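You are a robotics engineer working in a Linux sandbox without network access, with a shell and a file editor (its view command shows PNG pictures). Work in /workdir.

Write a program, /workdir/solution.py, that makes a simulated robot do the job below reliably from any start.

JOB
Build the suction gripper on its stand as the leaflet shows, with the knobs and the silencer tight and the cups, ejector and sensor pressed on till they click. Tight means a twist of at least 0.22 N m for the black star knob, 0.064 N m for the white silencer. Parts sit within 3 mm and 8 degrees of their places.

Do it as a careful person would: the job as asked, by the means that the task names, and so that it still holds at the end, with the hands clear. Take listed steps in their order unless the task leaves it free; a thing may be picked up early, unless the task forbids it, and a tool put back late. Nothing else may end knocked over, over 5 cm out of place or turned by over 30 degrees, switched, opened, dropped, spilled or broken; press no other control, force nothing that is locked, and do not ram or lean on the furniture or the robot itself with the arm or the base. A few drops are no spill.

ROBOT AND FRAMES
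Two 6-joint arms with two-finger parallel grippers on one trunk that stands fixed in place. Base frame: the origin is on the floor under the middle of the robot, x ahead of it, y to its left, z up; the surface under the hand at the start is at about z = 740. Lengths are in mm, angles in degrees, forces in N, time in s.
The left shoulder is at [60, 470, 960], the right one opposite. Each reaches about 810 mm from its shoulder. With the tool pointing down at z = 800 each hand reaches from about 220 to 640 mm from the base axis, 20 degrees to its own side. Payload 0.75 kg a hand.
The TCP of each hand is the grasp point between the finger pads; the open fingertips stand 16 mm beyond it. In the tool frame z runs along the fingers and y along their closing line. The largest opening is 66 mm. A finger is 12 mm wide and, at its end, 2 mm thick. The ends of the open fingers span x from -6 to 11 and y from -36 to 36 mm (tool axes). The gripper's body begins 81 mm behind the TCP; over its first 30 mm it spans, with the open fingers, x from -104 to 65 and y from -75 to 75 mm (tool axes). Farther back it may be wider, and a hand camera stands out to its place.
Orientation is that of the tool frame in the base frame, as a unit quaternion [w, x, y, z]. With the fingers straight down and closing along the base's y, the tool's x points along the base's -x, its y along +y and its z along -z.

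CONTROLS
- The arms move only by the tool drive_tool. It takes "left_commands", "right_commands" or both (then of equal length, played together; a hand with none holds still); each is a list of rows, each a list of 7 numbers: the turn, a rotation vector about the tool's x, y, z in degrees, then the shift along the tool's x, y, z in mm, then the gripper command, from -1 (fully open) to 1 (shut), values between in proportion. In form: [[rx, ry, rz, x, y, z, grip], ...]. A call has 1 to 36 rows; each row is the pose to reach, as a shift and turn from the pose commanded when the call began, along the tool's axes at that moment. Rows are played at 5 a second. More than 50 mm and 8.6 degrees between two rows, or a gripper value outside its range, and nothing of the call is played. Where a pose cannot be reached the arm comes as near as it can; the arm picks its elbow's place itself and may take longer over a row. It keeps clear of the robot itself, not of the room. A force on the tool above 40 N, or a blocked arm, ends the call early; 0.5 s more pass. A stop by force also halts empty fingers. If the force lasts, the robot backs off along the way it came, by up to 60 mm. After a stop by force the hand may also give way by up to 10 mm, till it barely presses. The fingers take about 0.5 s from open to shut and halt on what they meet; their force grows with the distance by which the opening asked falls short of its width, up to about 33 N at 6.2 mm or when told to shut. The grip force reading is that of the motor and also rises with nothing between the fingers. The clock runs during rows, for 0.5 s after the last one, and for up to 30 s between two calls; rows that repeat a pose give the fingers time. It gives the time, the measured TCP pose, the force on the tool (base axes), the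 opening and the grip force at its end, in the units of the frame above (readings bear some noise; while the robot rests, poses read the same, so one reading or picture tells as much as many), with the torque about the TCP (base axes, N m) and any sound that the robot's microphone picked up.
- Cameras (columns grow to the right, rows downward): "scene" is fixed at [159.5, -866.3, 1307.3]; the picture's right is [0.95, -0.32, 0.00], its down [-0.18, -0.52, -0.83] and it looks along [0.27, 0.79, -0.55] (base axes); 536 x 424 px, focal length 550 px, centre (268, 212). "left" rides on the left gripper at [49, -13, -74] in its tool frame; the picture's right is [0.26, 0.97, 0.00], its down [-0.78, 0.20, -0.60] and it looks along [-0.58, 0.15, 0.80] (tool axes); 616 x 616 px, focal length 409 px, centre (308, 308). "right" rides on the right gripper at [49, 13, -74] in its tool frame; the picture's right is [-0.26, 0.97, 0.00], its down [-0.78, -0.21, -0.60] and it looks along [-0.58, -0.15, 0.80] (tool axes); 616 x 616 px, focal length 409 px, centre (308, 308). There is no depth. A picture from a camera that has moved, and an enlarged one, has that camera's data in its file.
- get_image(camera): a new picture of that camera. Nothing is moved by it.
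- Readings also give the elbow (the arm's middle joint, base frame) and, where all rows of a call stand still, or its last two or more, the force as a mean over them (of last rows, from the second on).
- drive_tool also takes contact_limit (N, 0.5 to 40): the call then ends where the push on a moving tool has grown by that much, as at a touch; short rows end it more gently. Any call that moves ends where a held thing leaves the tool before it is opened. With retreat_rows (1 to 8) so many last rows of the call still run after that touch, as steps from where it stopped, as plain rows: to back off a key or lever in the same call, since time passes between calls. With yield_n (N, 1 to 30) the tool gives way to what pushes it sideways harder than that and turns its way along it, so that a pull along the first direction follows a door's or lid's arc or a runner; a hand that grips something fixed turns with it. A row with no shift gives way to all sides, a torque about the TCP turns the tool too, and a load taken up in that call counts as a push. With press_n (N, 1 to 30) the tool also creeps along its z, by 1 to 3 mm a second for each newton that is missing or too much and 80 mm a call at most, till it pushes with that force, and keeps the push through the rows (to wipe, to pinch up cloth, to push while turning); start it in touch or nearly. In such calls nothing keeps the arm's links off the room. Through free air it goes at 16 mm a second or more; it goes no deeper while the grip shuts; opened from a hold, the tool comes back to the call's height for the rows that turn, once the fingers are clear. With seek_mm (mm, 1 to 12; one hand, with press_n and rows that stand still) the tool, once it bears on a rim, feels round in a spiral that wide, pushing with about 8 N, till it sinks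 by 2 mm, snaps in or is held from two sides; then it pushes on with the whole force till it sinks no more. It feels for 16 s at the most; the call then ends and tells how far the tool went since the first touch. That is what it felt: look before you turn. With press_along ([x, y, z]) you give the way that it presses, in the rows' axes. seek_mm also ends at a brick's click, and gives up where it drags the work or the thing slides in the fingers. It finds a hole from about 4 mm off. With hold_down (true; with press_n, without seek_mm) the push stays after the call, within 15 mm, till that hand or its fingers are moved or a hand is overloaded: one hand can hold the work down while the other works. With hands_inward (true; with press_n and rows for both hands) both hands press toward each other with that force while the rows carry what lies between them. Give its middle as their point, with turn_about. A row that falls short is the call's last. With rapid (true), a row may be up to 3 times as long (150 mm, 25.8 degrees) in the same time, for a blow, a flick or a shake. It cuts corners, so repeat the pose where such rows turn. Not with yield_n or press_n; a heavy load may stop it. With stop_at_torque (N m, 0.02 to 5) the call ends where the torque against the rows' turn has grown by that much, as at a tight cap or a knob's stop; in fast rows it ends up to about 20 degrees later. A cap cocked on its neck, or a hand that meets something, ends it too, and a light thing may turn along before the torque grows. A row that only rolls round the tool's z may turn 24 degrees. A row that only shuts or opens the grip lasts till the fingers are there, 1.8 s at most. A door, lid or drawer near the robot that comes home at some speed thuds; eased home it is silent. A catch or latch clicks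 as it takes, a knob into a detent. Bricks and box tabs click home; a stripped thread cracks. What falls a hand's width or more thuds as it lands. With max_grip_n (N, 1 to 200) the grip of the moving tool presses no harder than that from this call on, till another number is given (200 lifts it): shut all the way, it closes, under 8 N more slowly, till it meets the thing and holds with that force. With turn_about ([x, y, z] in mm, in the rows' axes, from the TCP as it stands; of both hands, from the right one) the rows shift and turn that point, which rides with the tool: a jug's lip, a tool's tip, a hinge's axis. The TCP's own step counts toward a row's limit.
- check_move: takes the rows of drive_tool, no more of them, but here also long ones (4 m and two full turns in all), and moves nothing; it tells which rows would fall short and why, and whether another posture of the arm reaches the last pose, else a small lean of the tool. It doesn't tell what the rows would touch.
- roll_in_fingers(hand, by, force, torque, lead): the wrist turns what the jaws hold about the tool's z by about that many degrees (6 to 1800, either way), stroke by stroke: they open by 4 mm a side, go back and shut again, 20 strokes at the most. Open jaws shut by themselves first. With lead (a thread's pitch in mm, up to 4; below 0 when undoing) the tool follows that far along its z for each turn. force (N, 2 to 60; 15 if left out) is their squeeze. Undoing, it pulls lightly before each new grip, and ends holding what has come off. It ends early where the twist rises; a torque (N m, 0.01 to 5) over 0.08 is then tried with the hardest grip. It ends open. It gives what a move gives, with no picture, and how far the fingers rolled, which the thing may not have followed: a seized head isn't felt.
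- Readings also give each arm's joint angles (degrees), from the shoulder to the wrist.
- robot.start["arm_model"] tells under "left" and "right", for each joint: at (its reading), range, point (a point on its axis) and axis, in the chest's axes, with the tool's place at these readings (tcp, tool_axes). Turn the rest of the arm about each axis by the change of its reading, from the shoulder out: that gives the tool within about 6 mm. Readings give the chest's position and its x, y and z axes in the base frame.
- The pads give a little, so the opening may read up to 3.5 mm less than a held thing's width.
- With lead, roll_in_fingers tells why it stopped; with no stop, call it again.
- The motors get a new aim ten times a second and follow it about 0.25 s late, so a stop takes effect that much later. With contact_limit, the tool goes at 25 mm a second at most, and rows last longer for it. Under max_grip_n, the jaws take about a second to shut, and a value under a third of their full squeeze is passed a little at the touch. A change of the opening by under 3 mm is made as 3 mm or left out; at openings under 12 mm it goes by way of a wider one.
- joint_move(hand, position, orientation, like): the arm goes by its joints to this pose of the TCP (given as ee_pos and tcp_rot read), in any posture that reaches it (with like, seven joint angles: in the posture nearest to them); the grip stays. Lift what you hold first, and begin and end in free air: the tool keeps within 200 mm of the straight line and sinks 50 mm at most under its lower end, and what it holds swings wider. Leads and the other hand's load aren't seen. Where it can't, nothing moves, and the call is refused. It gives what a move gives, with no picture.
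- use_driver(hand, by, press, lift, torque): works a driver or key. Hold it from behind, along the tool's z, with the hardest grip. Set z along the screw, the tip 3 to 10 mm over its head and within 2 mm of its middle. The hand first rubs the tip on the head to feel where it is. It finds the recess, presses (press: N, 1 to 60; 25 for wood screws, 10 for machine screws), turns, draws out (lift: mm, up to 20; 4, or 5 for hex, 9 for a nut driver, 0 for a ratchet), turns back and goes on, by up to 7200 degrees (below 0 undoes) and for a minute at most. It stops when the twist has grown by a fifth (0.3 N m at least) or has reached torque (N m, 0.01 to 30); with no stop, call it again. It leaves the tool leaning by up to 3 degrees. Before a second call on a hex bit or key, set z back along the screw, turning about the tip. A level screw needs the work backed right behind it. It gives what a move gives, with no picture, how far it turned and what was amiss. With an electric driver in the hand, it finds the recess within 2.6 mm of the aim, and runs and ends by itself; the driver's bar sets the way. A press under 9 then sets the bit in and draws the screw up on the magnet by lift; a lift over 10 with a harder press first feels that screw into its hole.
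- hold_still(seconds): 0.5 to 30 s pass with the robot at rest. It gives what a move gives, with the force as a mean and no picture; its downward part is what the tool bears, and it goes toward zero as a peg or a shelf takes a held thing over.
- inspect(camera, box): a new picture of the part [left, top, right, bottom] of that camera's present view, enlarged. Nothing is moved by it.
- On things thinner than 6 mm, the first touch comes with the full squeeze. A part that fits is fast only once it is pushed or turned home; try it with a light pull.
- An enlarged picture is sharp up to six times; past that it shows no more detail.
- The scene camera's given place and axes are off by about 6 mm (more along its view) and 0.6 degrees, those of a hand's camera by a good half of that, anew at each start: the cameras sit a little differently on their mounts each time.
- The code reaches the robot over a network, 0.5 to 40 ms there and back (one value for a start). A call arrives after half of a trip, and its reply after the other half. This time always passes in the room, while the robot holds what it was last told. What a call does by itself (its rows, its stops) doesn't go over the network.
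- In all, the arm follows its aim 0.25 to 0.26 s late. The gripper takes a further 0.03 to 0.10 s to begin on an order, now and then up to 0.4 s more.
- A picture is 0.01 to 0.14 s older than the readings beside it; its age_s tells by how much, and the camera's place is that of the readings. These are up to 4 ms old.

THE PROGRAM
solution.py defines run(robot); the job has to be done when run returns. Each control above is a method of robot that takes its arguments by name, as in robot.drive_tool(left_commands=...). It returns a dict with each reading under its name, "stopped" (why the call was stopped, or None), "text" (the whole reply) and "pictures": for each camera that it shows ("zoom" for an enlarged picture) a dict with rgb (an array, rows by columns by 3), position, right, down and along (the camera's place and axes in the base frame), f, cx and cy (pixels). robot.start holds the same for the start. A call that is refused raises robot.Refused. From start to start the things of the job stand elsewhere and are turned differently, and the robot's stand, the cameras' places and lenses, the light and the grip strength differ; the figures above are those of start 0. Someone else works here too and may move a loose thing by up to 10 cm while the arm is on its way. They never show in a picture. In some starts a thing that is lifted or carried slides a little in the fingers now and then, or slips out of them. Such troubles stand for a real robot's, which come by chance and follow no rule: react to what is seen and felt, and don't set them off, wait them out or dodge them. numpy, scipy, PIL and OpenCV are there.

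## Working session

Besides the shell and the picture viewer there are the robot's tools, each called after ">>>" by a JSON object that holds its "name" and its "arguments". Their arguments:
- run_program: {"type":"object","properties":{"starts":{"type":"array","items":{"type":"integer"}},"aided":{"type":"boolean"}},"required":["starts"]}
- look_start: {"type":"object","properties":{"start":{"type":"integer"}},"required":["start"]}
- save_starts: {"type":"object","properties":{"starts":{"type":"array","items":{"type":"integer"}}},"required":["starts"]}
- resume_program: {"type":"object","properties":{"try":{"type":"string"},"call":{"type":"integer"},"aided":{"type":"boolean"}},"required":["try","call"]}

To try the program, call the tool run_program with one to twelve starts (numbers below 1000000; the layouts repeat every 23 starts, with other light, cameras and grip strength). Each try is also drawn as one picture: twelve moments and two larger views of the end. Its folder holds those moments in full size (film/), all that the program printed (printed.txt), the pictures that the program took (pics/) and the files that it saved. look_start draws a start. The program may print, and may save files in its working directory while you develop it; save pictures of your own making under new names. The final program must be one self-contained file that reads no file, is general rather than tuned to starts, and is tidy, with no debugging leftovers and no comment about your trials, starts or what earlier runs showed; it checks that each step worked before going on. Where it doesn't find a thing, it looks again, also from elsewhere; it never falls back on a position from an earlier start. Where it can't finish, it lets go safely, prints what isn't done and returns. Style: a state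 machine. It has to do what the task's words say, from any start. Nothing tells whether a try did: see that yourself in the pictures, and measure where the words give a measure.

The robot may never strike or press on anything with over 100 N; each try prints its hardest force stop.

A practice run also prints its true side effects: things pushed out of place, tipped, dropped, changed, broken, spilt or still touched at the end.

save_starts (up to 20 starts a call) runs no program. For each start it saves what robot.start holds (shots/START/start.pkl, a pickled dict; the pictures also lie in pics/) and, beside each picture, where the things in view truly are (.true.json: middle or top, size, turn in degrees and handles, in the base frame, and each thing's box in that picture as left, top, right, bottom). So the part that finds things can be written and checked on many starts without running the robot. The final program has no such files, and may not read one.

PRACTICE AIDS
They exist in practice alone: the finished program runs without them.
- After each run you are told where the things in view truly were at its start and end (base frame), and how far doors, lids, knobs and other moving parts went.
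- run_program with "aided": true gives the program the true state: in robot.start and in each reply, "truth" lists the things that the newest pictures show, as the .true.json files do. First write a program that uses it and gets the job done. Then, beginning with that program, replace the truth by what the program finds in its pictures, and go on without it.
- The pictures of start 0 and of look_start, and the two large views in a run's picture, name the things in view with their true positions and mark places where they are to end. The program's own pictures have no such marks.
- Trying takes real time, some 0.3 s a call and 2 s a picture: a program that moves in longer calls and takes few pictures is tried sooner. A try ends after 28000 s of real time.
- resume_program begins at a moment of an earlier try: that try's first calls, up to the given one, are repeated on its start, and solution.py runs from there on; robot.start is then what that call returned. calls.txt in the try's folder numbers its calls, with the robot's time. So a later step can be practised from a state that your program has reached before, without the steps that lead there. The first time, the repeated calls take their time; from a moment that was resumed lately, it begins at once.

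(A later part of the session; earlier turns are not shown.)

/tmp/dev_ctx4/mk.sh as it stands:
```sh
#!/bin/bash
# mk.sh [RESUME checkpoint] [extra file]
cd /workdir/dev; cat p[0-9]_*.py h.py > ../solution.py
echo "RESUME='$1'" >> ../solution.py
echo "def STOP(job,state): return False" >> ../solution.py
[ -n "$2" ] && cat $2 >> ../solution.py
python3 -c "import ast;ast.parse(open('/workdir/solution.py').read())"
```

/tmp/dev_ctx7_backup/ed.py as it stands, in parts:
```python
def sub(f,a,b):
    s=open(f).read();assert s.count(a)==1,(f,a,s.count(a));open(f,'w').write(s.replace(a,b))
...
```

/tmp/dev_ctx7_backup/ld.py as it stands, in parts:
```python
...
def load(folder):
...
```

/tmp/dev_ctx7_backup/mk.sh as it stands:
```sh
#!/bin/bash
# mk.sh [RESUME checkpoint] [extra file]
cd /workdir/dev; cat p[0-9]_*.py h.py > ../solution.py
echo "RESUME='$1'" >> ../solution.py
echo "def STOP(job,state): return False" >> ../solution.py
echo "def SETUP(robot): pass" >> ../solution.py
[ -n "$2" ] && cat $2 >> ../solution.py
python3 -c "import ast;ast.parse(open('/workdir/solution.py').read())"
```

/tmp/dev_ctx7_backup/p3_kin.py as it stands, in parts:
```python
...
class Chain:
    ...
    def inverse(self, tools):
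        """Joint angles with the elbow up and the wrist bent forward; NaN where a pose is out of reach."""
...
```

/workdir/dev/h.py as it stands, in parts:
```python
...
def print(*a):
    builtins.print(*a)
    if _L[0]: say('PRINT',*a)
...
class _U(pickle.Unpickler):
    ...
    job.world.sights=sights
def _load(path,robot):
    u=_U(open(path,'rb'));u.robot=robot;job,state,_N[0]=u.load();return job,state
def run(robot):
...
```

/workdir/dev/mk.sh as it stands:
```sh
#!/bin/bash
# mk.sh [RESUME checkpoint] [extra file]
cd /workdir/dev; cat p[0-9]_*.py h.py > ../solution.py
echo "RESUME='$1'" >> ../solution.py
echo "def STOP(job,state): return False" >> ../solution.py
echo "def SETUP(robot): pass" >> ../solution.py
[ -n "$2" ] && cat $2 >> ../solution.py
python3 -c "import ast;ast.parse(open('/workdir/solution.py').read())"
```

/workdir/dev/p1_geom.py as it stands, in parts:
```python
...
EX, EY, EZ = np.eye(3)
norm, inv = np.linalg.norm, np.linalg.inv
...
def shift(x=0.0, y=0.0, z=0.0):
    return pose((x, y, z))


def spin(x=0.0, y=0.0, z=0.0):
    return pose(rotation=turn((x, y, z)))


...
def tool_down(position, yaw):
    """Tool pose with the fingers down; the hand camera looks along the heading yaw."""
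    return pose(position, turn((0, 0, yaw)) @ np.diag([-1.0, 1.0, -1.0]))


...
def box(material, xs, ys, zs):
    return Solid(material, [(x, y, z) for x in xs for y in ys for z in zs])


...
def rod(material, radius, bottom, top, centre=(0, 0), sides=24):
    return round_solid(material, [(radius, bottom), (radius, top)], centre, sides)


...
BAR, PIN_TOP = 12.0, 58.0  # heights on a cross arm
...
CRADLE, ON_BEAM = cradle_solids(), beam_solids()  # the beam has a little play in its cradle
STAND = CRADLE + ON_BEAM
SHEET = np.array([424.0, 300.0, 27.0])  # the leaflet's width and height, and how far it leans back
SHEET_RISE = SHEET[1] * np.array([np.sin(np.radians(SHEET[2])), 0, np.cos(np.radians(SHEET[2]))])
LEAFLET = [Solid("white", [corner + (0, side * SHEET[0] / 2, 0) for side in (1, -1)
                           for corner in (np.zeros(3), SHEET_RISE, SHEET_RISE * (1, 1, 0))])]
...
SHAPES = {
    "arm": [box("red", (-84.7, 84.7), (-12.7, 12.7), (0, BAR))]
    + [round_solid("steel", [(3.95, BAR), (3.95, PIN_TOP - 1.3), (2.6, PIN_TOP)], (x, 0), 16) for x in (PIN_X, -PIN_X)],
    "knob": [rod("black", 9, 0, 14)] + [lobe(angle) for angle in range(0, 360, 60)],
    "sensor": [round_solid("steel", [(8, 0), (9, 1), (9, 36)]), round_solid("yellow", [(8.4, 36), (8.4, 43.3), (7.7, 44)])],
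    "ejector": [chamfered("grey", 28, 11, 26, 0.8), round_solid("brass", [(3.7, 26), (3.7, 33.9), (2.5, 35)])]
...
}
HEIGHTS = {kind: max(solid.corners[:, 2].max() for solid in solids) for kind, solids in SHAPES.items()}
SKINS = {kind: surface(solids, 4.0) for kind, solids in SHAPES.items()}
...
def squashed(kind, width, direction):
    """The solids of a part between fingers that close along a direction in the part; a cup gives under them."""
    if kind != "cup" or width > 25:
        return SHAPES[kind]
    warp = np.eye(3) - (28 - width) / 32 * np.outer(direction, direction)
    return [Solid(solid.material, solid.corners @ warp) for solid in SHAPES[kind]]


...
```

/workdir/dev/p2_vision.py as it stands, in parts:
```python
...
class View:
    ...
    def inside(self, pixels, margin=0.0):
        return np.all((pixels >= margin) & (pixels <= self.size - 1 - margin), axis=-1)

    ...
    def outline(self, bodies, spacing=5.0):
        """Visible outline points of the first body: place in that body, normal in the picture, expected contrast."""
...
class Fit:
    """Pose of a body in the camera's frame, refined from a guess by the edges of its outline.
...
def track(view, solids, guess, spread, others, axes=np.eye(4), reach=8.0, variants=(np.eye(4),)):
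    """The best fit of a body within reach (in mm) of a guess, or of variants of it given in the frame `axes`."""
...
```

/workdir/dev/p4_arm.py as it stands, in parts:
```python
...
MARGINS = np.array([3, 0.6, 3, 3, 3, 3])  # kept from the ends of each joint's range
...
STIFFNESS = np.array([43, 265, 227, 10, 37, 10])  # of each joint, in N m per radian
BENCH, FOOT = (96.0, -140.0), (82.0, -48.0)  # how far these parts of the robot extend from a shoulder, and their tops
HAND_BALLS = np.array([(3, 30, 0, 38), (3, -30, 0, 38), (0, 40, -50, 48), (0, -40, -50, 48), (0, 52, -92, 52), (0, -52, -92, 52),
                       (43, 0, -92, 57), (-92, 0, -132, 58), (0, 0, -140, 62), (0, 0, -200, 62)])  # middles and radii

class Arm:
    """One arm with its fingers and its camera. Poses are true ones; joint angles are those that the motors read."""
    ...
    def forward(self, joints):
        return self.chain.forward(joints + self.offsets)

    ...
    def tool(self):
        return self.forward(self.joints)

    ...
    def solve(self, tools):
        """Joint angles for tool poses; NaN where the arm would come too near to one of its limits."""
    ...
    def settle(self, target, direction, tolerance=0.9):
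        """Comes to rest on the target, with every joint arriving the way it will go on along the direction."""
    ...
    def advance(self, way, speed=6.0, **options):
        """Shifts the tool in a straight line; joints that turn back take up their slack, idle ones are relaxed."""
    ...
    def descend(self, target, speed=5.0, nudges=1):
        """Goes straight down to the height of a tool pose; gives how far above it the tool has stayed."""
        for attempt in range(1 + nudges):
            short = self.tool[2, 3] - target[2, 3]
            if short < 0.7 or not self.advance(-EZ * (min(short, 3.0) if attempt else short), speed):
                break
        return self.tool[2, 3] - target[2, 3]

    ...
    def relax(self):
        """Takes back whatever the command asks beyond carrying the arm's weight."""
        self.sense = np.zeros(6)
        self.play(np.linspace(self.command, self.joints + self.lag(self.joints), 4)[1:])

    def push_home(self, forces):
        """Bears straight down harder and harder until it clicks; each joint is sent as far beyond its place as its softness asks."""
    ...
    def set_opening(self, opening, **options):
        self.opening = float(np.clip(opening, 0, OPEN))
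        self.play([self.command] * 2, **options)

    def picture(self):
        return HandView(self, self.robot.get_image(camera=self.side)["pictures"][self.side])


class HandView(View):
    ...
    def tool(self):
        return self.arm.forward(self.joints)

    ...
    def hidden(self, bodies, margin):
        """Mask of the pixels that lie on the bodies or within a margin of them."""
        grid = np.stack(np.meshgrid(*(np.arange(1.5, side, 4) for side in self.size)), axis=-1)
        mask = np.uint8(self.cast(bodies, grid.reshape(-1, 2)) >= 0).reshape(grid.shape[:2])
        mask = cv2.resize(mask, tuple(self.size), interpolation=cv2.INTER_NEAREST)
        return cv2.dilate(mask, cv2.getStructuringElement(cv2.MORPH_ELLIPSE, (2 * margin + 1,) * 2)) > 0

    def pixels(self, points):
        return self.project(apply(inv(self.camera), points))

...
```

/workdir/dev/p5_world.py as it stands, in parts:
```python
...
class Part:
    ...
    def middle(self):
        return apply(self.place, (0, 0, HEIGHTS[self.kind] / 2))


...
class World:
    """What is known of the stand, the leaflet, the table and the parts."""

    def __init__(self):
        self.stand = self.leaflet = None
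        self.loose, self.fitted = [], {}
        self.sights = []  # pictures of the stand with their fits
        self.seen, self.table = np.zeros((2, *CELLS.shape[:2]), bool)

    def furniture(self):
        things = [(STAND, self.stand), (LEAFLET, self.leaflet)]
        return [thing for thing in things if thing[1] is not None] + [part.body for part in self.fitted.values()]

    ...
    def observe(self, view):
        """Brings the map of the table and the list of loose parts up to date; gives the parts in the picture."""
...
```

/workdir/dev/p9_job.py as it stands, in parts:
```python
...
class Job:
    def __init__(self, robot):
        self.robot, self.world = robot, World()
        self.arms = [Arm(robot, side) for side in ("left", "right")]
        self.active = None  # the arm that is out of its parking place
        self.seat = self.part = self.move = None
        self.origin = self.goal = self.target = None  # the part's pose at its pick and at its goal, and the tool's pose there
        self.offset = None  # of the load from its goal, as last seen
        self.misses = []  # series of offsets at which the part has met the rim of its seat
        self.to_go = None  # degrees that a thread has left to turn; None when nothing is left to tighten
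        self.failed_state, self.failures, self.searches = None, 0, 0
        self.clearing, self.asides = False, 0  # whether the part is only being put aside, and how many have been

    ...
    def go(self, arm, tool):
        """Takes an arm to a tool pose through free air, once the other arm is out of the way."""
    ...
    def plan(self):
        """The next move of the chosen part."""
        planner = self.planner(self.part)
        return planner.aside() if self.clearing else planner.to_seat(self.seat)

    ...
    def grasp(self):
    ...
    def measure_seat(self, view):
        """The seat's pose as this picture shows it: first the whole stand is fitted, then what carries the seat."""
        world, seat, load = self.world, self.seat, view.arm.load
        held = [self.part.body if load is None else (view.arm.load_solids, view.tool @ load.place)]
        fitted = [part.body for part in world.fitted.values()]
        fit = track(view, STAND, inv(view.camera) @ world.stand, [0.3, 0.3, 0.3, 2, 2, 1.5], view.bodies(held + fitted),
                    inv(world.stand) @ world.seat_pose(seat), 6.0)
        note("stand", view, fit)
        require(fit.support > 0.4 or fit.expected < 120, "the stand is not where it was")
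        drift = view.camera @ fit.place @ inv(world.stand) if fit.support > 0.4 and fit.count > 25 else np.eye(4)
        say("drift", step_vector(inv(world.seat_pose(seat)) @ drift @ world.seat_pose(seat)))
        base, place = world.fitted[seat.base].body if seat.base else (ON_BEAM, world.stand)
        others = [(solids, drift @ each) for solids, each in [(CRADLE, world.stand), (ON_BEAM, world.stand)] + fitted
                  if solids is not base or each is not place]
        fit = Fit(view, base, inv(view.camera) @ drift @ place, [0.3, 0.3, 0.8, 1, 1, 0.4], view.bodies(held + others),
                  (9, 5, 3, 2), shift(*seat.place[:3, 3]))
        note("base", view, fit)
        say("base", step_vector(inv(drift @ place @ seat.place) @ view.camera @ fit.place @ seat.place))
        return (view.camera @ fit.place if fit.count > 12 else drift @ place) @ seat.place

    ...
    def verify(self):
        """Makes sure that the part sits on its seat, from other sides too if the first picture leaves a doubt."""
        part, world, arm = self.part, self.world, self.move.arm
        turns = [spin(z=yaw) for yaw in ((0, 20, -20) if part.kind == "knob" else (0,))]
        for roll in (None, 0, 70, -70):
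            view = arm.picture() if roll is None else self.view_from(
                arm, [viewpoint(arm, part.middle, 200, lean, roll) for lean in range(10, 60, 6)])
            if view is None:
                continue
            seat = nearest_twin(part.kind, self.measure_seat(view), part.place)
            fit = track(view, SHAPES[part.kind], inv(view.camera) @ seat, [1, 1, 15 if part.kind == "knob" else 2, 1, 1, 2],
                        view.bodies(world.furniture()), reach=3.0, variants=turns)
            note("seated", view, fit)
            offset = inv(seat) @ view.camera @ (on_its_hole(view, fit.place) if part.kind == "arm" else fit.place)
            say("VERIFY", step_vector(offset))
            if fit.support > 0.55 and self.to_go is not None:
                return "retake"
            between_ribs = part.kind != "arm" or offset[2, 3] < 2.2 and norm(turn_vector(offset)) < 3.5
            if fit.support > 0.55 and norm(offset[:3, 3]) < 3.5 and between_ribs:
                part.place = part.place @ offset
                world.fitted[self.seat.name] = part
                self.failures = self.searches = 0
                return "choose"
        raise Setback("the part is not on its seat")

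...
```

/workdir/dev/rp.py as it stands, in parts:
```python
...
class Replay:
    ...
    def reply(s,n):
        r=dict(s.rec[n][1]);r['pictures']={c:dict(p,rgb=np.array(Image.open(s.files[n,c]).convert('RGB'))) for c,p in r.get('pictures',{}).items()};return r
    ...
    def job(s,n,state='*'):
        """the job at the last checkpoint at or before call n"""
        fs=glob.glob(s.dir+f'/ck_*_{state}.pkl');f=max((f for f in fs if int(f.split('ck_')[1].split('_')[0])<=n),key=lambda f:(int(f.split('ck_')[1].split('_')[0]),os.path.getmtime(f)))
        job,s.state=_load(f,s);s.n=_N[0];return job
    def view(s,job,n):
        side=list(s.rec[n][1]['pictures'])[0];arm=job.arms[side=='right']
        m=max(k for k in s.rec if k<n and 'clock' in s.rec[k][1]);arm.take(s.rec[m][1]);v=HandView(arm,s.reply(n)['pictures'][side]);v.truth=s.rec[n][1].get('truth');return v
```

```bash
cd /workdir; grep -l "^  516 1076s.*pop" runs/03*/log.txt; grep -h -B3 -A3 "^  516 1076s.*pop" runs/03*/log.txt | cut -c1-150; ls runs/037_start1/ck_66*; cat > dev/x8.py <<'E'
def STOP(job,state):
    arm=job.move.arm
    def ej(tag):
        print(tag,arm.reply.get('heard'),arm.reply[arm.side+'_wrist_force'],[(t['centre'],t['tilt']) for t in arm.reply.get('truth') or [] if 'eject' in t['name']],round(arm.tool[2,3],1))
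    arm.settle(shift(z=14)@job.goal@job.move.put,-EZ);arm.descend(job.goal@job.move.put);arm.relax();arm.set_opening(0,max_grip_n=25);ej('grip')
    for rep in range(2):
        for i in range(4): arm.advance(EZ*1.2,1.0);ej('up')
        arm.advance(-EZ*5,1.0);ej('down')
        for f in (7,13,19,26,31):
            arm.unsnapped=True;arm.push_home([f]);ej(f'push{f}')
    return True
E
cd dev; ./mk.sh /workdir/runs/037_start1/ck_660_verify.pkl x8.py
```

```text
runs/036_start13/log.txt
  514 1072s drive l left_co=2 max_gri=25 p[401.6, 110.5, 846.8] F[0.96, -1.64, 0.34] M[0.11, 0.08, 0.02] w16.6 g23.4  
      gripped [-1.  -0.6 31.3]
  515 1074s drive l left_co=9 p[400.1, 112.1, 846.6] F[-7.4, 6.9, 0.3] M[-0.02, -0.05, 0.08] w16.6 g24.1  
  516 1076s drive l left_co=9 p[401.8, 111.2, 846.1] F[0.8, -1.2, 0.0] M[0.12, 0.02, 0.07] w16.6 g23.5  heard: pop
  517 1077s drive l left_co=1 p[401.8, 111.1, 846.1] F[-0.37, -0.54, -0.26] M[0.0, -0.02, 0.05] w16.6 g24.2  
      bite 565 0.05 [-0.5 -0.2 30.6] -0.01
  518 1078s drive l left_co=2 p[401.9, 111.1, 846.2] F[-0.92, -0.07, -0.86] M[0.05, -0.01, 0.09] w31.6 g0.1  heard: snap
runs/037_start1/ck_660_verify.pkl
runs/037_start1/ck_661_approach.pkl
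runs/037_start1/ck_661_choose.pkl
runs/037_start1/ck_663_grasp.pkl
runs/037_start1/ck_669_align.pkl
```

>>> {"name": "resume_program", "arguments": {"try": "037_start1", "call": 660, "aided": true}}

```text
start 1: the program ran to its end; ended at 1397 s after 35 calls; force stops 0; side effects: sg muffler is still touched; picture: runs/038_start1/film.png
truly, at the start (base frame, mm): green spring middle [285.0, 169.0, 751.0], turned 162.0 degrees; red cross arm middle [453.0, 234.0, 769.0], turned -84.0 degrees; red cross arm middle [673.0, -339.0, 769.0], turned 19.0 degrees; green spring middle [435.0, 315.0, 751.0], turned -99.0 degrees; green spring middle [531.0, -185.0, 751.0], turned -34.0 degrees; brass collar middle [580.0, 102.0, 746.0], turned 146.0 degrees; brass collar middle [641.0, 405.0, 746.0], turned 83.0 degrees; brass collar middle [603.0, -423.0, 746.0], turned 96.0 degrees; green spring middle [608.0, 141.0, 751.0], turned 137.0 degrees; brass collar middle [513.0, -225.0, 746.0], turned 118.0 degrees; blue suction cup middle [476.0, 393.0, 754.0], turned -14.0 degrees; blue suction cup middle [450.0, 510.0, 754.0], turned -72.0 degrees; black star knob middle [597.0, 201.0, 753.0], turned 153.0 degrees; blue suction cup middle [327.0, -391.0, 754.0], turned 128.0 degrees; blue suction cup middle [351.0, -70.0, 754.0], turned 63.0 degrees; grey vacuum ejector middle [635.0, 271.0, 751.0], turned -78.0 degrees
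truly, at the end (base frame, mm): green spring middle [285.0, 169.0, 751.0], turned 162.0 degrees; red cross arm middle [450.0, 141.0, 819.0], turned -90.0 degrees; red cross arm middle [448.0, -79.0, 819.0], turned -90.0 degrees; green spring middle [435.0, 315.0, 751.0], turned -99.0 degrees; green spring middle [531.0, -185.0, 751.0], turned -34.0 degrees; brass collar middle [580.0, 102.0, 746.0], turned 146.0 degrees; brass collar middle [641.0, 405.0, 746.0], turned 83.0 degrees; brass collar middle [603.0, -423.0, 746.0], turned 96.0 degrees; green spring middle [608.0, 141.0, 751.0], turned 137.0 degrees; brass collar middle [513.0, -225.0, 746.0], turned 118.0 degrees; blue suction cup middle [476.0, 393.0, 754.0], turned -14.0 degrees; blue suction cup middle [450.0, 510.0, 754.0], turned -72.0 degrees; black star knob middle [449.0, 141.0, 815.0], turned 109.0 degrees; blue suction cup middle [327.0, -391.0, 754.0], turned 128.0 degrees; blue suction cup middle [351.0, -70.0, 754.0], turned 63.0 degrees; grey vacuum ejector middle [449.0, 59.0, 809.0], turned 91.0 degrees
grip None [9.6, -9.7, 3.2] [([449.0, 58.0, 808.0], 0)] 848.0
up None [2.7, -3.1, -2.1] [([450.0, 59.0, 810.0], 0)] 850.1
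up None [10.9, -11.9, -2.3] [([450.0, 59.0, 810.0], 1)] 850.3
up None [8.0, -9.0, -3.2] [([450.0, 59.0, 810.0], 1)] 850.6
up None [4.1, -3.4, -5.4] [([449.0, 59.0, 811.0], 1)] 851.4
down None [6.2, -7.0, 9.5] [([450.0, 59.0, 809.0], 0)] 848.7
push7 None [6.4, -7.1, 0.0] [([450.0, 59.0, 809.0], 0)] 848.9
push13 None [-3.5, 2.8, -2.4] [([449.0, 59.0, 809.0], 0)] 848.6
push19 None [-6.5, 6.0, -3.3] [([449.0, 59.0, 810.0], 1)] 849.4
push26 None [-2.6, 1.0, -0.7] [([449.0, 59.0, 809.0], 0)] 848.2
push31 None [0.0, -1.0, -0.8] [([449.0, 60.0, 809.0], 1)] 845.7
up None [-1.9, 2.1, -3.9] [([450.0, 59.0, 813.0], 2)] 849.5
up None [-0.8, 0.6, -4.4] [([450.0, 59.0, 814.0], 2)] 849.8
up None [0.5, -0.5, -4.4] [([450.0, 59.0, 814.0], 2)] 850.2
up None [-0.3, -0.7, -5.3] [([450.0, 59.0, 815.0], 1)] 851.2
down None [0.3, -1.6, 4.6] [([449.0, 59.0, 809.0], 2)] 845.5
push7 None [5.9, -7.6, -2.3] [([449.0, 59.0, 809.0], 0)] 845.3
push13 None [-0.8, 0.4, -2.4] [([449.0, 59.0, 809.0], 0)] 845.4
push19 None [0.5, -2.2, -1.1] [([449.0, 59.0, 810.0], 0)] 846.6
push26 None [4.6, -5.9, -0.6] [([449.0, 59.0, 809.0], 0)] 845.3
push31 None [9.0, -9.2, 1.3] [([449.0, 59.0, 809.0], 1)] 842.7
verify 695 6 cpu 2 MB 103
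```

```bash
cd /workdir; cat > dev/x8.py <<'E'
def STOP(job,state):
    arm=job.move.arm
    def ej(tag):
        print(tag,arm.reply.get('heard'),arm.reply[arm.side+'_wrist_force'],[(t['centre'],t['yaw'],t['tilt']) for t in arm.reply.get('truth') or [] if 'eject' in t['name']],round(arm.tool[2,3],1),arm.width)
    E=job.world.fitted['ejector'].place
    print(E[:3,3],job.goal[:3,3])
    opts=[E@spin(z=a)@tool_down((0,0,29+16),90) for a in (0,180)]
    touch=min(opts,key=lambda t:np.nan_to_num(abs(arm.solve(t)[5]),nan=999))
    arm.advance(EZ*30);arm.set_opening(38);job.go(arm,shift(z=50)@touch)
    arm.settle(shift(z=44)@touch,-EZ);arm.descend(shift(z=2)@touch,3.0);ej('touch')
    for f in (7,13,19,26,31):
        arm.unsnapped=True;arm.push_home([f]);ej(f'push{f}')
    arm.advance(EZ*8);ej('off');arm.picture()
    arm.set_opening(66);arm.descend(shift(z=-12)@touch);arm.relax();arm.set_opening(0,max_grip_n=200);ej('grip')
    for f in (7,19):
        arm.unsnapped=True;arm.push_home([f]);ej(f'push{f}')
    for i in range(4): arm.advance(EZ*2,1.0);ej('up')
    arm.advance(-EZ*10,2.0);ej('down')
    for f in (7,13,19,26,31):
        arm.unsnapped=True;arm.push_home([f]);ej(f'push{f}')
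    return True
E
cd dev; ./mk.sh /workdir/runs/037_start1/ck_660_verify.pkl x8.py
```

```text
(no output)
```

>>> {"name": "resume_program", "arguments": {"try": "037_start1", "call": 660, "aided": true}}

```text
start 1: the program ran to its end; ended at 1412 s after 41 calls; force stops 0; side effects: sg ejector is still touched; picture: runs/039_start1/film.png
truly, at the start (base frame, mm): green spring middle [285.0, 169.0, 751.0], turned 162.0 degrees; red cross arm middle [453.0, 234.0, 769.0], turned -84.0 degrees; red cross arm middle [673.0, -339.0, 769.0], turned 19.0 degrees; green spring middle [435.0, 315.0, 751.0], turned -99.0 degrees; green spring middle [531.0, -185.0, 751.0], turned -34.0 degrees; brass collar middle [580.0, 102.0, 746.0], turned 146.0 degrees; brass collar middle [641.0, 405.0, 746.0], turned 83.0 degrees; brass collar middle [603.0, -423.0, 746.0], turned 96.0 degrees; green spring middle [608.0, 141.0, 751.0], turned 137.0 degrees; brass collar middle [513.0, -225.0, 746.0], turned 118.0 degrees; blue suction cup middle [476.0, 393.0, 754.0], turned -14.0 degrees; blue suction cup middle [450.0, 510.0, 754.0], turned -72.0 degrees; black star knob middle [597.0, 201.0, 753.0], turned 153.0 degrees; blue suction cup middle [327.0, -391.0, 754.0], turned 128.0 degrees; blue suction cup middle [351.0, -70.0, 754.0], turned 63.0 degrees; grey vacuum ejector middle [635.0, 271.0, 751.0], turned -78.0 degrees
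truly, at the end (base frame, mm): green spring middle [285.0, 169.0, 751.0], turned 162.0 degrees; red cross arm middle [450.0, 141.0, 819.0], turned -90.0 degrees; red cross arm middle [448.0, -79.0, 819.0], turned -90.0 degrees; green spring middle [531.0, -185.0, 751.0], turned -34.0 degrees; brass collar middle [580.0, 102.0, 746.0], turned 146.0 degrees; brass collar middle [603.0, -423.0, 746.0], turned 96.0 degrees; green spring middle [608.0, 141.0, 751.0], turned 137.0 degrees; brass collar middle [513.0, -225.0, 746.0], turned 118.0 degrees; blue suction cup middle [476.0, 393.0, 754.0], turned -14.0 degrees; blue suction cup middle [450.0, 510.0, 754.0], turned -72.0 degrees; black star knob middle [449.0, 141.0, 815.0], turned 109.0 degrees; blue suction cup middle [327.0, -391.0, 754.0], turned 128.0 degrees; blue suction cup middle [351.0, -70.0, 754.0], turned 63.0 degrees; grey vacuum ejector middle [449.0, 59.0, 808.0], turned 89.0 degrees; black star knob middle [449.0, -79.0, 815.0], turned -112.0 degrees; white silencer middle [449.0, 59.0, 833.0], turned 138.0 degrees
[449.   58.1 789.5] [448.4  59.  815.7]
touch None [-4.7, 4.8, 1.3] [([449.0, 59.0, 807.0], 90.0, 0)] 835.1 38.0
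push7 None [-9.0, 8.5, 0.1] [([449.0, 59.0, 807.0], 90.0, 0)] 834.4 38.0
push13 None [-7.8, 7.8, -0.7] [([449.0, 59.0, 807.0], 90.0, 0)] 833.5 38.0
push19 None [-4.1, 4.3, -1.2] [([449.0, 59.0, 807.0], 90.0, 0)] 831.7 38.0
push26 None [-7.4, 6.1, -2.0] [([449.0, 59.0, 808.0], 90.0, 0)] 831.8 38.0
push31 None [-3.6, 2.8, -0.7] [([449.0, 59.0, 808.0], 90.0, 0)] 831.7 38.0
off None [1.4, -1.3, -4.2] [([449.0, 59.0, 808.0], 90.0, 0)] 839.7 38.0
grip pop [1.7, -4.5, -1.4] [([449.0, 60.0, 809.0], 89.0, 1)] 823.1 55.1
push7 None [-8.7, 8.1, -1.4] [([449.0, 60.0, 811.0], 89.0, 1)] 825.0 55.1
push19 None [-6.7, 7.4, -2.2] [([449.0, 59.0, 810.0], 89.0, 1)] 823.5 55.1
up None [7.3, -7.7, -3.5] [([450.0, 58.0, 814.0], 89.0, 1)] 828.0 55.1
up None [6.4, -7.3, -4.5] [([450.0, 59.0, 815.0], 89.0, 1)] 828.5 55.1
up None [6.6, -6.5, -5.2] [([450.0, 59.0, 816.0], 89.0, 1)] 829.8 55.1
up None [5.3, -4.8, -4.4] [([450.0, 59.0, 818.0], 89.0, 1)] 832.0 55.1
down None [1.2, -1.1, 6.0] [([449.0, 59.0, 809.0], 89.0, 1)] 822.6 55.1
push7 None [-8.4, 7.9, -1.2] [([449.0, 59.0, 810.0], 89.0, 1)] 823.9 55.1
push13 None [-6.5, 6.2, -3.5] [([449.0, 59.0, 810.0], 89.0, 1)] 823.6 55.1
push19 None [-6.5, 7.3, -3.4] [([449.0, 59.0, 810.0], 89.0, 1)] 823.6 55.1
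push26 None [-0.3, -0.7, -0.6] [([449.0, 59.0, 809.0], 89.0, 1)] 822.6 55.1
push31 None [-9.7, 9.6, -5.1] [([449.0, 59.0, 808.0], 89.0, 0)] 821.3 55.1
verify 701 6 cpu 1 MB 128
```

```bash
cd /workdir; grep heard runs/039_start1/log.txt | cut -c1-200
```

```text
  673 1370s drive l left_co=8 p[449.7, 62.1, 832.7] F[4.66, -5.05, 22.48] M[-0.25, 0.03, 0.0] w37.7 g0.0  heard: snap
  682 1381s drive l left_co=2 max_gri=200 p[447.1, 60.1, 824.7] F[0.11, -1.96, -0.4] M[-0.03, -0.08, 0.15] w55.1 g33.0  heard: pop
  700 1411s drive l left_co=8 p[447.3, 59.6, 822.4] F[3.3, -4.37, 24.42] M[0.02, -0.09, 0.06] w55.1 g33.4  heard: snap
```

```bash
cd /workdir/dev; cat > t66.py <<'E'
from rp import *
import dv
dv.say=dv.note=lambda *a:None
R=Replay('037_start9');job=R.job(728,'approach');p=job.part;w=job.world;print(p.kind,p.place.round(1),[(q.kind,q.middle.round()) for q in w.loose])
a=job.arms[1];print(a.offsets,a.chain.shoulder)
import collections
rows=[]
for lean in (0,15,22,30,38,45,52,60):
  for yaw in range(0,360,15):
   for sg in (1,-1):
    t=tool_down((185,-413,747),yaw)@spin(y=sg*lean)@shift(-2.5,0,-11.5);j=a.chain.inverse(t)-a.offsets
    tools=a.chain.forward(j)
    x,y,z=np.moveaxis(tools[...,:3,:3]@HAND_BALLS[:,:3].T+tools[...,:3,3:]-a.chain.shoulder[:,None],-2,0)
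    g=np.minimum.reduce([np.hypot(np.maximum(out-e,0),np.maximum(z-top,0)) for out,(e,top) in((x,BENCH),(np.hypot(x,y),FOOT))])-HAND_BALLS[:,3]
    lim=np.all((j>a.chain.limits[:,0]+MARGINS)&(j<a.chain.limits[:,1]-MARGINS))
    rows.append((round(g.min()),int(g.argmin()),sg*lean,yaw,j.round().tolist(),bool(lim)))
for r in sorted([r for r in rows if r[-1]],reverse=True)[:14]: print(r)
E
python3 t66.py; cd ..; python3 dev/vn.py 037_start9 s=500 724r 726r
```

```text
collar [[   1.    -0.     0.   180.4]
 [   0.     1.     0.  -414.7]
 [  -0.    -0.     1.   740. ]
 [   0.     0.     0.     1. ]] [('cup', array([ 544., -284.,  755.])), ('cup', array([525., 196., 754.])), ('cup', array([443., 323., 754.])), ('cup', array([ 362., -496.,  755.])), ('sensor', array([ 162., -414.,  749.])), ('collar', array([ 180., -415.,  746.]))]
[-0.76 -0.27  0.39  0.44  1.42 -2.39] [  60. -470.  960.]
(4, 1, 60, 0, [11.0, 42.0, 124.0, 9.0, 72.0, 5.0], True)
(4, 1, 52, 0, [12.0, 37.0, 129.0, 9.0, 64.0, 5.0], True)
(3, 1, 45, 0, [12.0, 32.0, 134.0, 9.0, 58.0, 6.0], True)
(2, 1, 38, 0, [13.0, 27.0, 138.0, 9.0, 51.0, 6.0], True)
(2, 1, 30, 0, [15.0, 21.0, 144.0, 9.0, 43.0, 7.0], True)
(-4, 1, 60, 345, [3.0, 42.0, 127.0, 15.0, 70.0, 6.0], True)
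(-4, 0, 60, 15, [20.0, 43.0, 123.0, 3.0, 73.0, 3.0], True)
(-4, 0, 52, 15, [20.0, 37.0, 128.0, 3.0, 66.0, 4.0], True)
(-4, 0, 45, 15, [20.0, 32.0, 133.0, 3.0, 59.0, 4.0], True)
(-5, 1, 52, 345, [3.0, 36.0, 132.0, 15.0, 62.0, 6.0], True)
(-5, 1, 45, 345, [5.0, 31.0, 136.0, 15.0, 56.0, 7.0], True)
(-5, 0, 38, 15, [21.0, 27.0, 137.0, 3.0, 52.0, 4.0], True)
(-5, 0, -38, 165, [6.0, 25.0, 141.0, 16.0, 49.0, -172.0], True)
(-6, 7, -30, 165, [8.0, 20.0, 146.0, 16.0, 41.0, -170.0], True)Traceback (most recent call last):
  File "/workdir/dev/vn.py", line 16, in <module>
    n,_,b=a.partition(':');raw=n.endswith('r');n=int(n.rstrip('r'));im=pic(n);x0,y0,x1,y1=map(int,b.split(',')) if b else (0,0,616,616)
                                                                       ~~~^^^
  File "/workdir/dev/vn.py", line 11, in pic
    return np.array(Image.open(fs[[c for c,k in have].index(n)]).convert('RGB'))
                                  ~~~~~~~~~~~~~~~~~~~~~~~~~^^^
ValueError: 724 is not in list
```

```bash
cd /workdir; grep -n "check_move" dev/*.py | head; cat dev/x5.py dev/x6.py | head -60; grep -n "pic" runs/037_start9/log.txt | tail -9; cat dev/p6_find.py
```

```text
dev/x6.py:9:        return robot.check_move(right_commands=rows)['text']
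PATIENCE=4
def SETUP(robot): del STEPS[4:];del STEPS[:2]
_screw=Job.screw
def screw(self):
    r=_screw(self);arm=self.move.arm
    full=max(self.strokes(shift(z=1)@self.move.put),key=len)
    middle = inv(self.goal) @ arm.forward(full[len(full) // 2])
    last = self.strokes(middle @ shift(x=self.move.grasp.pad[0] - 2.5))[0][:BITE + 1]
    for sq in (10,14,18,22,22,26,200,200,200):
        THREADS['silencer']=(3,0.06,sq);self.regrip(last,20);arm.trace(last,6);say('XBITE',sq,arm.twist,arm.reply.get('heard'),(inv(arm.tool) @ self.goal)[:3, 3], (arm.command - arm.joints)[5])
    return r
Job.screw=screw
import re
def run(robot):
    out=[];rng=np.random.default_rng(0)
    a=Arm(robot,'right');T0=a.chain.forward(a.joints);n=0
    def probe(T):
        pre=shift(x=60,z=120)@T
        if np.isnan(a.solve(pre)[0]): pre=shift(z=60)@T
        rows=[[*map(float,step_vector(inv(T0)@X)),-1.0] for X in (pre,T)]
        return robot.check_move(right_commands=rows)['text']
    while len(out)<700:
        far=rng.random()<0.45
        p=np.array([rng.uniform(200,420),rng.uniform(-50,300),rng.uniform(750,950)]) if far else np.array([rng.uniform(160,300),rng.uniform(-600,50),rng.uniform(750,950)])
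        T=tool_down(p,rng.uniform(-180,180))@spin(y=rng.uniform(-45,45))
        j=a.solve(T)
        if np.isnan(j[0]) or abs(j[5]-j[0]*0)>170: continue
        out.append((T,j,probe(T)))
    pickle.dump(out,open('probe.pkl','wb'))
    for T,j,t in out[:3]: builtins.print(t[:300])
1542:  716 pic l
1544:  718 pic l
1547:  721 pic r
1556:  725 pic r
1559:  728 pic r
1568:  732 pic r
1570:  734 pic r
1579:  738 pic r
1581:  740 pic r


# ---------------------------------------------------------------- finding the loose parts

# The materials that give the parts away, in the order of the search, with the least area of a patch in mm^2.
CLUES = {"red": (600, ["arm"]), "blue": (200, ["cup"]), "grey": (300, ["ejector"]), "black": (60, ["knob", "silencer"]),
         "brass": (40, ["sensor", "collar"]), "green": (50, ["spring"])}
LYING = ("sensor", "silencer", "ejector")  # these are more likely to lie than to stand


def background(view, mask):
    """The look of a plain surface that fills most of a mask, spread smoothly over the picture."""
    small, mask = (cv2.resize(np.float32(image), None, fx=1 / 8, fy=1 / 8, interpolation=cv2.INTER_AREA)
                   for image in (view.looks, mask))
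    ground = np.median(small[mask >= min(0.99, mask.max())], axis=0)
    for width, tolerance in ((10, (0.06, 0.07, 0.12)), (6, (0.025, 0.03, 0.05))):
        weight = np.float32((mask > 0.99) & np.all(abs(small - ground) < tolerance, axis=-1))[..., None]
        total = cv2.GaussianBlur(small * weight, (0, 0), width) + 1e-3 * ground
        ground = total / (cv2.GaussianBlur(weight, (0, 0), width)[..., None] + 1e-3)
    return cv2.resize(ground, tuple(view.size))


def material_scores(looks):
    """For each material, how much each pixel looks like it (1) or not (-1), given its difference from the ground."""
    def ramp(values, low, high):
        return np.clip(2 * (values - low) / (high - low) - 1, -1, 1)

    red, yellow, light = cv2.split(looks)
    plain = ramp(np.hypot(red, yellow), 0.26, 0.16)
    rules = {
        "red": [ramp(red - yellow, 0.05, 0.35), ramp(red, 0.25, 0.55)],
        "blue": [ramp(yellow, -0.3, -0.55), ramp(red, -0.1, -0.25)],
        "navy": [ramp(yellow, -0.08, -0.25), ramp(red, -0.35, -0.2)],
        "green": [ramp(red, -0.02, -0.11), ramp(yellow, -0.12, -0.02)],
        "brass": [ramp(yellow, 0.14, 0.32), ramp(yellow - red, -0.1, 0.1), ramp(red, -0.05, 0.05)],
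        "black": [ramp(light, -0.1, -0.2), plain],
        "white": [ramp(red + 0.6 * light, 0.0, 0.04), plain],
        "steel": [ramp(red + 0.3 * yellow + 0.15 * abs(light), 0.012, 0.04), plain, ramp(light, -0.4, -0.3)],
        "grey": [ramp(0.4 * np.minimum(red, 0.03) - yellow, 0.02, 0.06), plain, ramp(light, -0.3, -0.2)],
    }
    scores = {material: np.minimum.reduce(terms) for material, terms in rules.items()}
    glare = np.minimum.reduce([ramp(light, 0.03, 0.07), ramp(yellow + red, 0.04, 0.1), np.full_like(light, 0.6)])
    shade = np.minimum.reduce([ramp(light, -0.04, -0.1), ramp(red - yellow, 0.0, 0.03), plain, np.full_like(light, 0.3)])
    return dict(scores, yellow=scores["brass"], brass=np.maximum(scores["brass"], glare),
                unknown=np.maximum(scores["brass"], 0.5),
                grey=np.maximum(scores["grey"], shade),
                green=cv2.morphologyEx(scores["green"], cv2.MORPH_CLOSE, np.ones((7, 7))))


def level_frame(part):
    """A level frame at a part's middle, given in the part."""
    return inv(part.place) @ pose(part.middle)


class Finder:
    """Searches a hand's picture for the parts that rest on the table or on the stand's plate."""

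    def __init__(self, view, world):
        self.view, self.world = view, world
        load = [] if view.arm.load is None else [(SHAPES[view.arm.load.kind], view.tool @ view.arm.load.place)]
        self.things = view.bodies(world.furniture() + load)
        fingers, (_, stand), *rest = self.things
        self.free = ~view.hidden([fingers, (STAND[1:], stand), *rest], 3)
        self.plate = view.hidden([(STAND[:1], stand)], 0)
        grid = np.stack(np.meshgrid(*map(np.arange, view.size)), axis=-1)
        self.near = world.in_range(view.on_level(grid, TABLE + 10), 15)
        self.looks = view.looks - background(view, self.free & self.near & ~self.plate)
        self.looks[self.plate] = (view.looks - background(view, self.free & self.plate))[self.plate]
        self.bare = np.all(abs(self.looks) < (0.03, 0.04, 0.13), axis=-1) & self.free
        self.scores = {material: score * self.free for material, score in material_scores(self.looks).items()}

    def compare(self, kind, places, reach):
        """Shifts each candidate place to where the picture shows its materials best; gives the best of them all."""
        view, solids = self.view, SHAPES[kind]
        materials = list(dict.fromkeys(solid.material for solid in solids))
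        middles = np.array([apply(place, (0, 0, HEIGHTS[kind] / 2)) for place in places])
        to_camera = inv(view.camera)
        centre, depth = view.pixels(middles.mean(0)), apply(to_camera, middles.mean(0))[2]
        zoom = min(1.0, (0.5 if kind == "arm" else 1.0) * depth / view.f)
        outlines = [[(view.project(apply(to_camera @ place, solid.corners)) - centre) * zoom for solid in solids]
                    for place in places]
        half = int(min(200, max(abs(points).max() for outline in outlines for points in outline))) + 2
        border = int(reach * view.f / depth * zoom) + 1
        warp, size = np.c_[np.eye(2) * zoom, half + border - centre * zoom], (2 * (half + border) + 1,) * 2
        scores = cv2.warpAffine(cv2.merge([self.scores[material] for material in materials]), warp, size)
        best = (-np.inf,)
        for place, middle, outline in zip(places, middles, outlines):
            sketch = np.zeros((2 * half + 1, 2 * half + 1, len(materials)), np.float32)
            centres = np.array([apply(place, solid.corners.mean(0)) for solid in solids])
            for index in np.argsort(centres[:, 2] - 0.1 * apply(to_camera, centres)[:, 2]):
                colour = [float(material == solids[index].material) for material in materials]
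                cv2.fillConvexPoly(sketch, cv2.convexHull(np.int32((outline[index] + half) * 16)), colour, shift=4)
            _, merit, _, corner = cv2.minMaxLoc(cv2.matchTemplate(scores, sketch, cv2.TM_CCORR))
            if merit > best[0]:
                best = merit, sketch.sum(2), corner, place, middle
        merit, sketch, (left, top), place, middle = best
        free = cv2.warpAffine(np.float32(self.free), warp, size)[top:top + len(sketch), left:left + len(sketch)]
        moved = view.on_level(view.pixels(middle) + (np.array([left, top]) - border) / zoom, middle[2])
        part, shown = Part(kind, shift(*moved - middle) @ place), (free * sketch).sum()
        part.merit, part.match, part.shown = merit / zoom ** 2, merit / max(shown, 1.0), shown / max(sketch.sum(), 1.0)
        return part

    def explain(self, kind, clue, pixel):
        """The resting pose of a kind of part that best explains a patch of its telling material."""
        marks = [solid.corners.mean(0) for solid in SHAPES[kind] if solid.material.replace("yellow", "brass") == clue]
        floors = [TABLE] + [TABLE + PLATE] * bool(self.world.off_plate(self.view.on_level(pixel, TABLE + PLATE + 6)) < 0)
        options = []
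        for floor, (index, rest) in itertools.product(floors, enumerate(RESTS[kind])):
            period = dict(PERIODS, knob=60).get(kind, 1) if abs(rest[2, 2]) > 0.9 else 180 if kind in REVERSIBLE else 360
            places = []
            for yaw in range(0, period, 6 if kind == "arm" else 15):
                mark = apply(spin(z=yaw) @ rest, np.mean(marks, axis=0))
                places.append(shift(*self.view.on_level(pixel, floor + mark[2]) - mark) @ spin(z=yaw) @ rest)
            part = self.compare(kind, places, 50 if kind == "arm" else 10)
            if (self.world.off_plate(part.middle) < 0) == (floor > TABLE) and self.world.in_range(part.middle):
                part.rest = index
                options.append(part)
        return options

    def refine(self, part):
        """Fits a part's outline to the edges in the picture, and rates how well they bear it out."""
        view = self.view
        rocking = 6.0 if part.rest and part.kind in ("arm", "knob", "cup") else 0.4
        guess = inv(view.camera) @ part.place
        reach = np.clip(2.5 * view.f / guess[2, 3], 4, 12) * (2 if part.kind == "arm" else 1)
        fit = Fit(view, SHAPES[part.kind], guess, [rocking, rocking, 10, 6, 6, 1.5], self.things,
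                  (reach, reach * 0.6, 3, 2), level_frame(part), spacing=3.0)
        part.place, part.support = view.camera @ fit.place, fit.support
        sight = view.camera[:3, 3] - part.middle
        part.doubt = norm(sight) ** 2 / sight[2] / (part.shown * max(fit.support, 0.1))
        return fit.support - 0.3 * min(fit.error, 2)

    def identify(self, clue, pixel):
        """The part that a patch of a telling material belongs to, if any."""
        options = [part for kind in CLUES[clue][1] for part in self.explain(kind, clue, pixel)]
        most = max([part.merit for part in options], default=0)
        rated = []
        for part in options:
            usual = part.rest == (part.kind in LYING)
            whole = part.shown > (0.45 if usual and part.kind == "arm" else 0.7 if usual else 0.85)
            if part.merit > (0.4 if usual else 0.6) * most and part.match > 0.2:
                rating = self.refine(part) + 0.6 * part.merit / most + usual * min(part.doubt, 600) / 1500
                rated.append((rating, len(rated), part if whole and part.support > 0.45 else None))
        return max(rated)[2] if rated else None

    def is_gone(self, part):
        """Whether the picture shows the bare ground where a part was."""
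        sight = self.view.camera[:3, 3] - part.middle
        if norm(sight) > min(640, 1.8 * sight[2]) or not self.view.inside(self.view.pixels(part.middle), 10):
            return False
        covered = self.view.hidden(self.view.bodies([part.body])[1:], 0)
        empty = self.bare & (abs(self.looks[..., 2]) < 0.06)
        return empty[covered].sum() > 0.8 * max(covered.sum(), 1) and self.compare(part.kind, [part.place], 7).match < 0

    def search(self):
        view, found, taken = self.view, [], np.zeros_like(self.free)
        for clue, (least, _) in CLUES.items():
            patches = cv2.morphologyEx(np.uint8((self.scores[clue] > 0.35) & self.near), cv2.MORPH_CLOSE, np.ones((5, 5)))
            for _ in range(2):
                _, labels, stats, centres = cv2.connectedComponentsWithStats(patches & ~taken)
                for label in 1 + np.argsort(-stats[1:, 4])[:12]:
                    sight = view.camera[:3, 3] - view.on_level(centres[label], TABLE + 10)
                    area = stats[label, 4] * (norm(sight) / view.f) ** 2
                    plausible = norm(sight) < min(700, 1.9 * sight[2]) and least < area < 3000 + 20 * least
                    part = self.identify(clue, centres[label]) if plausible else None
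                    if part:
                        covered = view.hidden(view.bodies([part.body])[1:], 3)
                        around = (cv2.dilate(np.uint8(covered), np.ones((21, 21))) > covered) & self.free & ~taken
                    if part and self.bare[around].sum() > 0.45 * around.sum():
                        found.append(part)
                        taken |= covered
                        for score in self.scores.values():
                            score[covered] = np.minimum(score[covered], 0)
                    else:
                        patches[labels == label] = 0
        return found
```

```bash
cd /workdir/dev; cat >> t66.py <<'E'
print(job.plan());w.loose=[q for q in w.loose if q.kind!='sensor'];m=job.plan();print(m and (m.grasp.lean,m.cost,m.seated))
ims=[]
for n in [n for n in sorted(R.rec) if n<45 and R.rec[n][0]=='get_image']+[725,728]:
    v=R.view(job,n);px=v.pixels((180,-414,746))
    if v.inside(px,-5) and v.arm.side=='right':
        j2=R.job(44,'choose');j2.world.loose=[];f=j2.world.observe(v)
        print(n,px,[(q.kind,q.middle.round().tolist(),round(q.doubt),round(q.support,2),round(q.shown,2),round(q.match,2)) for q in f if q.middle[0]<210]);ims.append(cv2.resize(v.rgb,(400,400)))
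Image.fromarray(np.hstack(ims[-4:])).save('/workdir/m.png')
E
python3 t66.py | tail -n +20
```

```text
None
(np.int64(48), np.float32(5.0516586), False)
33 [363.22  79.7 ] []
37 [283.69 104.45] [('sensor', [161.0, -409.0, 749.0], 621, 0.7, np.float32(1.0), np.float32(0.42))]
725 [337.57 162.33] []
728 [338.57 164.62] [('sensor', [162.0, -414.0, 749.0], 396, 0.76, np.float32(1.0), np.float32(0.78))]
```

View /workdir/m.png

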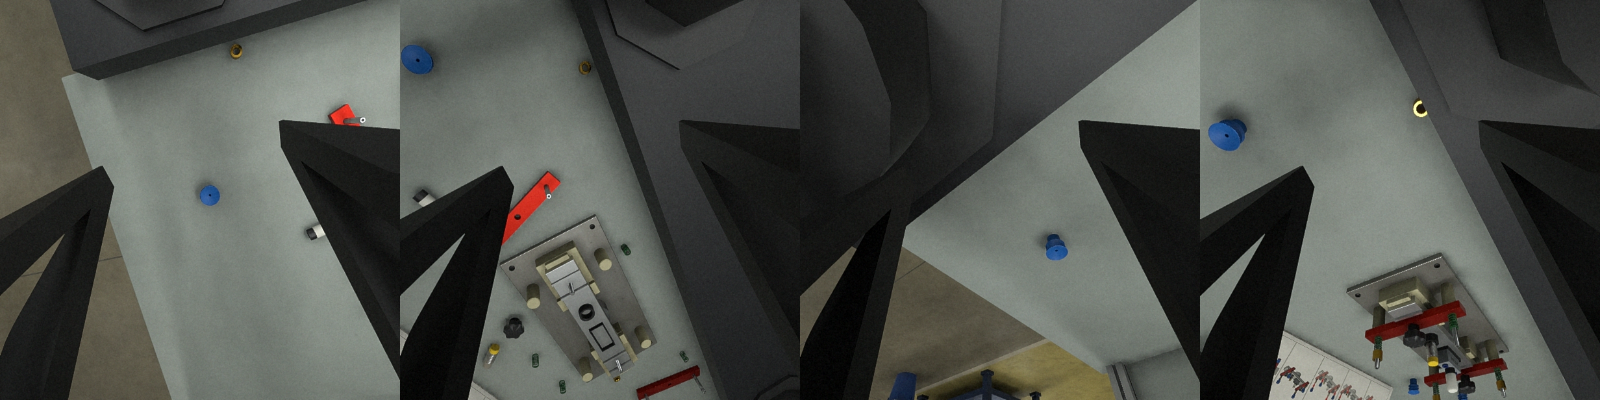

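```bash
cd /workdir/dev; python3 - <<'E'
from ed import *
# close-up shapes
sub('p1_geom.py','''"arm": [box("red", (-84.7, 84.7), (-12.7, 12.7), (0, BAR))]''','''"arm": [box("red", (-84.9, 84.9), (-12.85, 12.85), (0, BAR))]''')
sub('p1_geom.py','''HEIGHTS = {kind''','''# From close above, a cross arm's sides mirror their surroundings and a spring's coil does not fill its outline.
CLOSE = dict(SHAPES, arm=[box("red", (-84.9, 84.9), (-12.85, 12.85), (BAR - 0.1, BAR))] + SHAPES["arm"][1:],
             spring=[rod("green", 6.25, 0.6, 21.8)])
HEIGHTS = {kind''')
sub('p1_geom.py','''        return SHAPES[kind]
    warp''','''        return CLOSE[kind]
    warp''')
sub('p1_geom.py','''SHEET = np.array(''','''BENCH, FOOT = (96.0, -140.0), (82.0, -48.0)  # how far these parts of the robot extend from a shoulder, and their tops
ARM_BENCH = [box("unknown", (-100, BENCH[0]), (-600, 600), (BENCH[1] - 80, BENCH[1]))]
SHEET = np.array(''')
sub('p4_arm.py','''BENCH, FOOT = (96.0, -140.0), (82.0, -48.0)  # how far these parts of the robot extend from a shoulder, and their tops
''','')
sub('p5_world.py','''    def __init__(self):
        self.stand = self.leaflet = None''','''    def __init__(self, bench):
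        self.bench, self.stand, self.leaflet = bench, None, None''')
sub('p5_world.py','''things = [(STAND, self.stand), (LEAFLET, self.leaflet)]''','''things = [(STAND, self.stand), (LEAFLET, self.leaflet), (ARM_BENCH, self.bench)]''')
sub('p9_job.py','''        self.robot, self.world = robot, World()
        self.arms = [Arm(robot, side) for side in ("left", "right")]
''','''        self.robot, self.arms = robot, [Arm(robot, side) for side in ("left", "right")]
        self.world = World(shift(*np.mean([arm.chain.shoulder for arm in self.arms], axis=0)))
''')
sub('p9_job.py','''        base, place = world.fitted[seat.base].body if seat.base else (ON_BEAM, world.stand)
        others = [(solids, drift @ each) for solids, each in [(CRADLE, world.stand), (ON_BEAM, world.stand)] + fitted
                  if solids is not base or each is not place]
        fit = Fit(view, base, inv(view.camera) @ drift @ place, [0.3, 0.3, 0.8, 1, 1, 0.4],''','''        base = world.fitted.get(seat.base)
        solids, place = (CLOSE[base.kind], base.place) if base else (ON_BEAM, world.stand)
        others = [(STAND if base else CRADLE, drift @ world.stand)]
        others += [(SHAPES[part.kind], drift @ part.place) for part in world.fitted.values() if part is not base]
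        fit = Fit(view, solids, inv(view.camera) @ drift @ place, [0.3, 0.3, 0.8, 1.5, 1.5, 0.4],''')
sub('p9_job.py','''            fit = track(view, SHAPES[part.kind], inv(view.camera) @ seat, [1, 1''','''            fit = track(view, CLOSE[part.kind], inv(view.camera) @ seat, [1, 1''')
sub('h.py',"def _load(path,robot):\n    u=_U(open(path,'rb'));u.robot=robot;job,state,_N[0]=u.load();","def _load(path,robot):\n    u=_U(open(path,'rb'));u.robot=robot;job,state,_N[0]=u.load();job.world.bench=shift(60,0,960);")
E
grep -n "World()" *.py | head -3; cat > t67.py <<'E'
from rp import *
import dv,re
dv.say=dv.note=lambda *a:None
R=Replay('037_start9');job=R.job(728,'approach')
for n in (33,37,728):
    v=R.view(job,n);j2=R.job(44,'choose');j2.world.loose=[];f=j2.world.observe(v)
    print(n,[(q.kind,q.middle.round().tolist(),round(q.doubt),round(q.support,2),round(q.shown,2),round(q.match,2)) for q in f if q.middle[0]<210])
for d in sorted(glob.glob('/workdir/runs/037*')):
    R=Replay(d);out=[]
    for l in open(d+'/log.txt'):
        t=l.strip()
        if not l.startswith(' '): st=t.split()[0];kind=t.split()[-2]
        elif re.match(r'\d+ pic',t) and st=='verify' and kind=='spring':
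            n=int(t.split()[0]);job=R.job(n-1,'verify');v=R.view(job,n);seat=job.measure_seat(v)
            body=[(SHAPES['spring'],inv(v.camera)@seat)]
            on,near=v.hidden(body,5),v.hidden(body,40)
            g=(v.looks[...,0]<-0.16)&(v.looks[...,1]>-0.1)
            out.append(f'{n}:{g[on].mean():.2f}/{g[on].sum()/max(g[near].sum(),1):.2f}')
    print(d[-8:],*out)
E
python3 t67.py
```

```text
33 [('collar', [180.0, -414.0, 746.0], 557, 0.77, np.float32(1.0), np.float32(0.71))]
37 [('collar', [180.0, -414.0, 746.0], 448, 0.95, np.float32(1.0), np.float32(0.61))]
728 []
7_start0 621:0.30/1.00 644:0.32/1.00 666:0.36/1.00 692:0.40/1.00
7_start1 681:0.33/1.00 704:0.35/1.00 730:0.42/1.00 755:0.41/1.00
_start11 621:0.36/1.00 644:0.33/1.00 668:0.38/1.00 692:0.39/1.00
_start12 553:0.32/1.00 576:0.34/1.00 578:0.31/1.00 580:0.28/1.00 583:0.28/1.00 612:0.39/1.00 638:0.40/1.00
_start13 582:0.41/1.00 610:0.39/1.00 633:0.39/1.00 635:0.28/1.00 658:0.44/1.00
_start15 583:0.34/1.00 606:0.34/1.00 629:0.34/1.00 655:0.07/0.24 657:0.06/0.56 659:0.10/0.29
_start18 668:0.30/1.00 690:0.32/1.00 722:0.44/0.93 766:0.40/1.00
7_start9 556:0.34/1.00 579:0.34/1.00 581:0.29/1.00 608:0.36/1.00 630:0.47/1.00
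```

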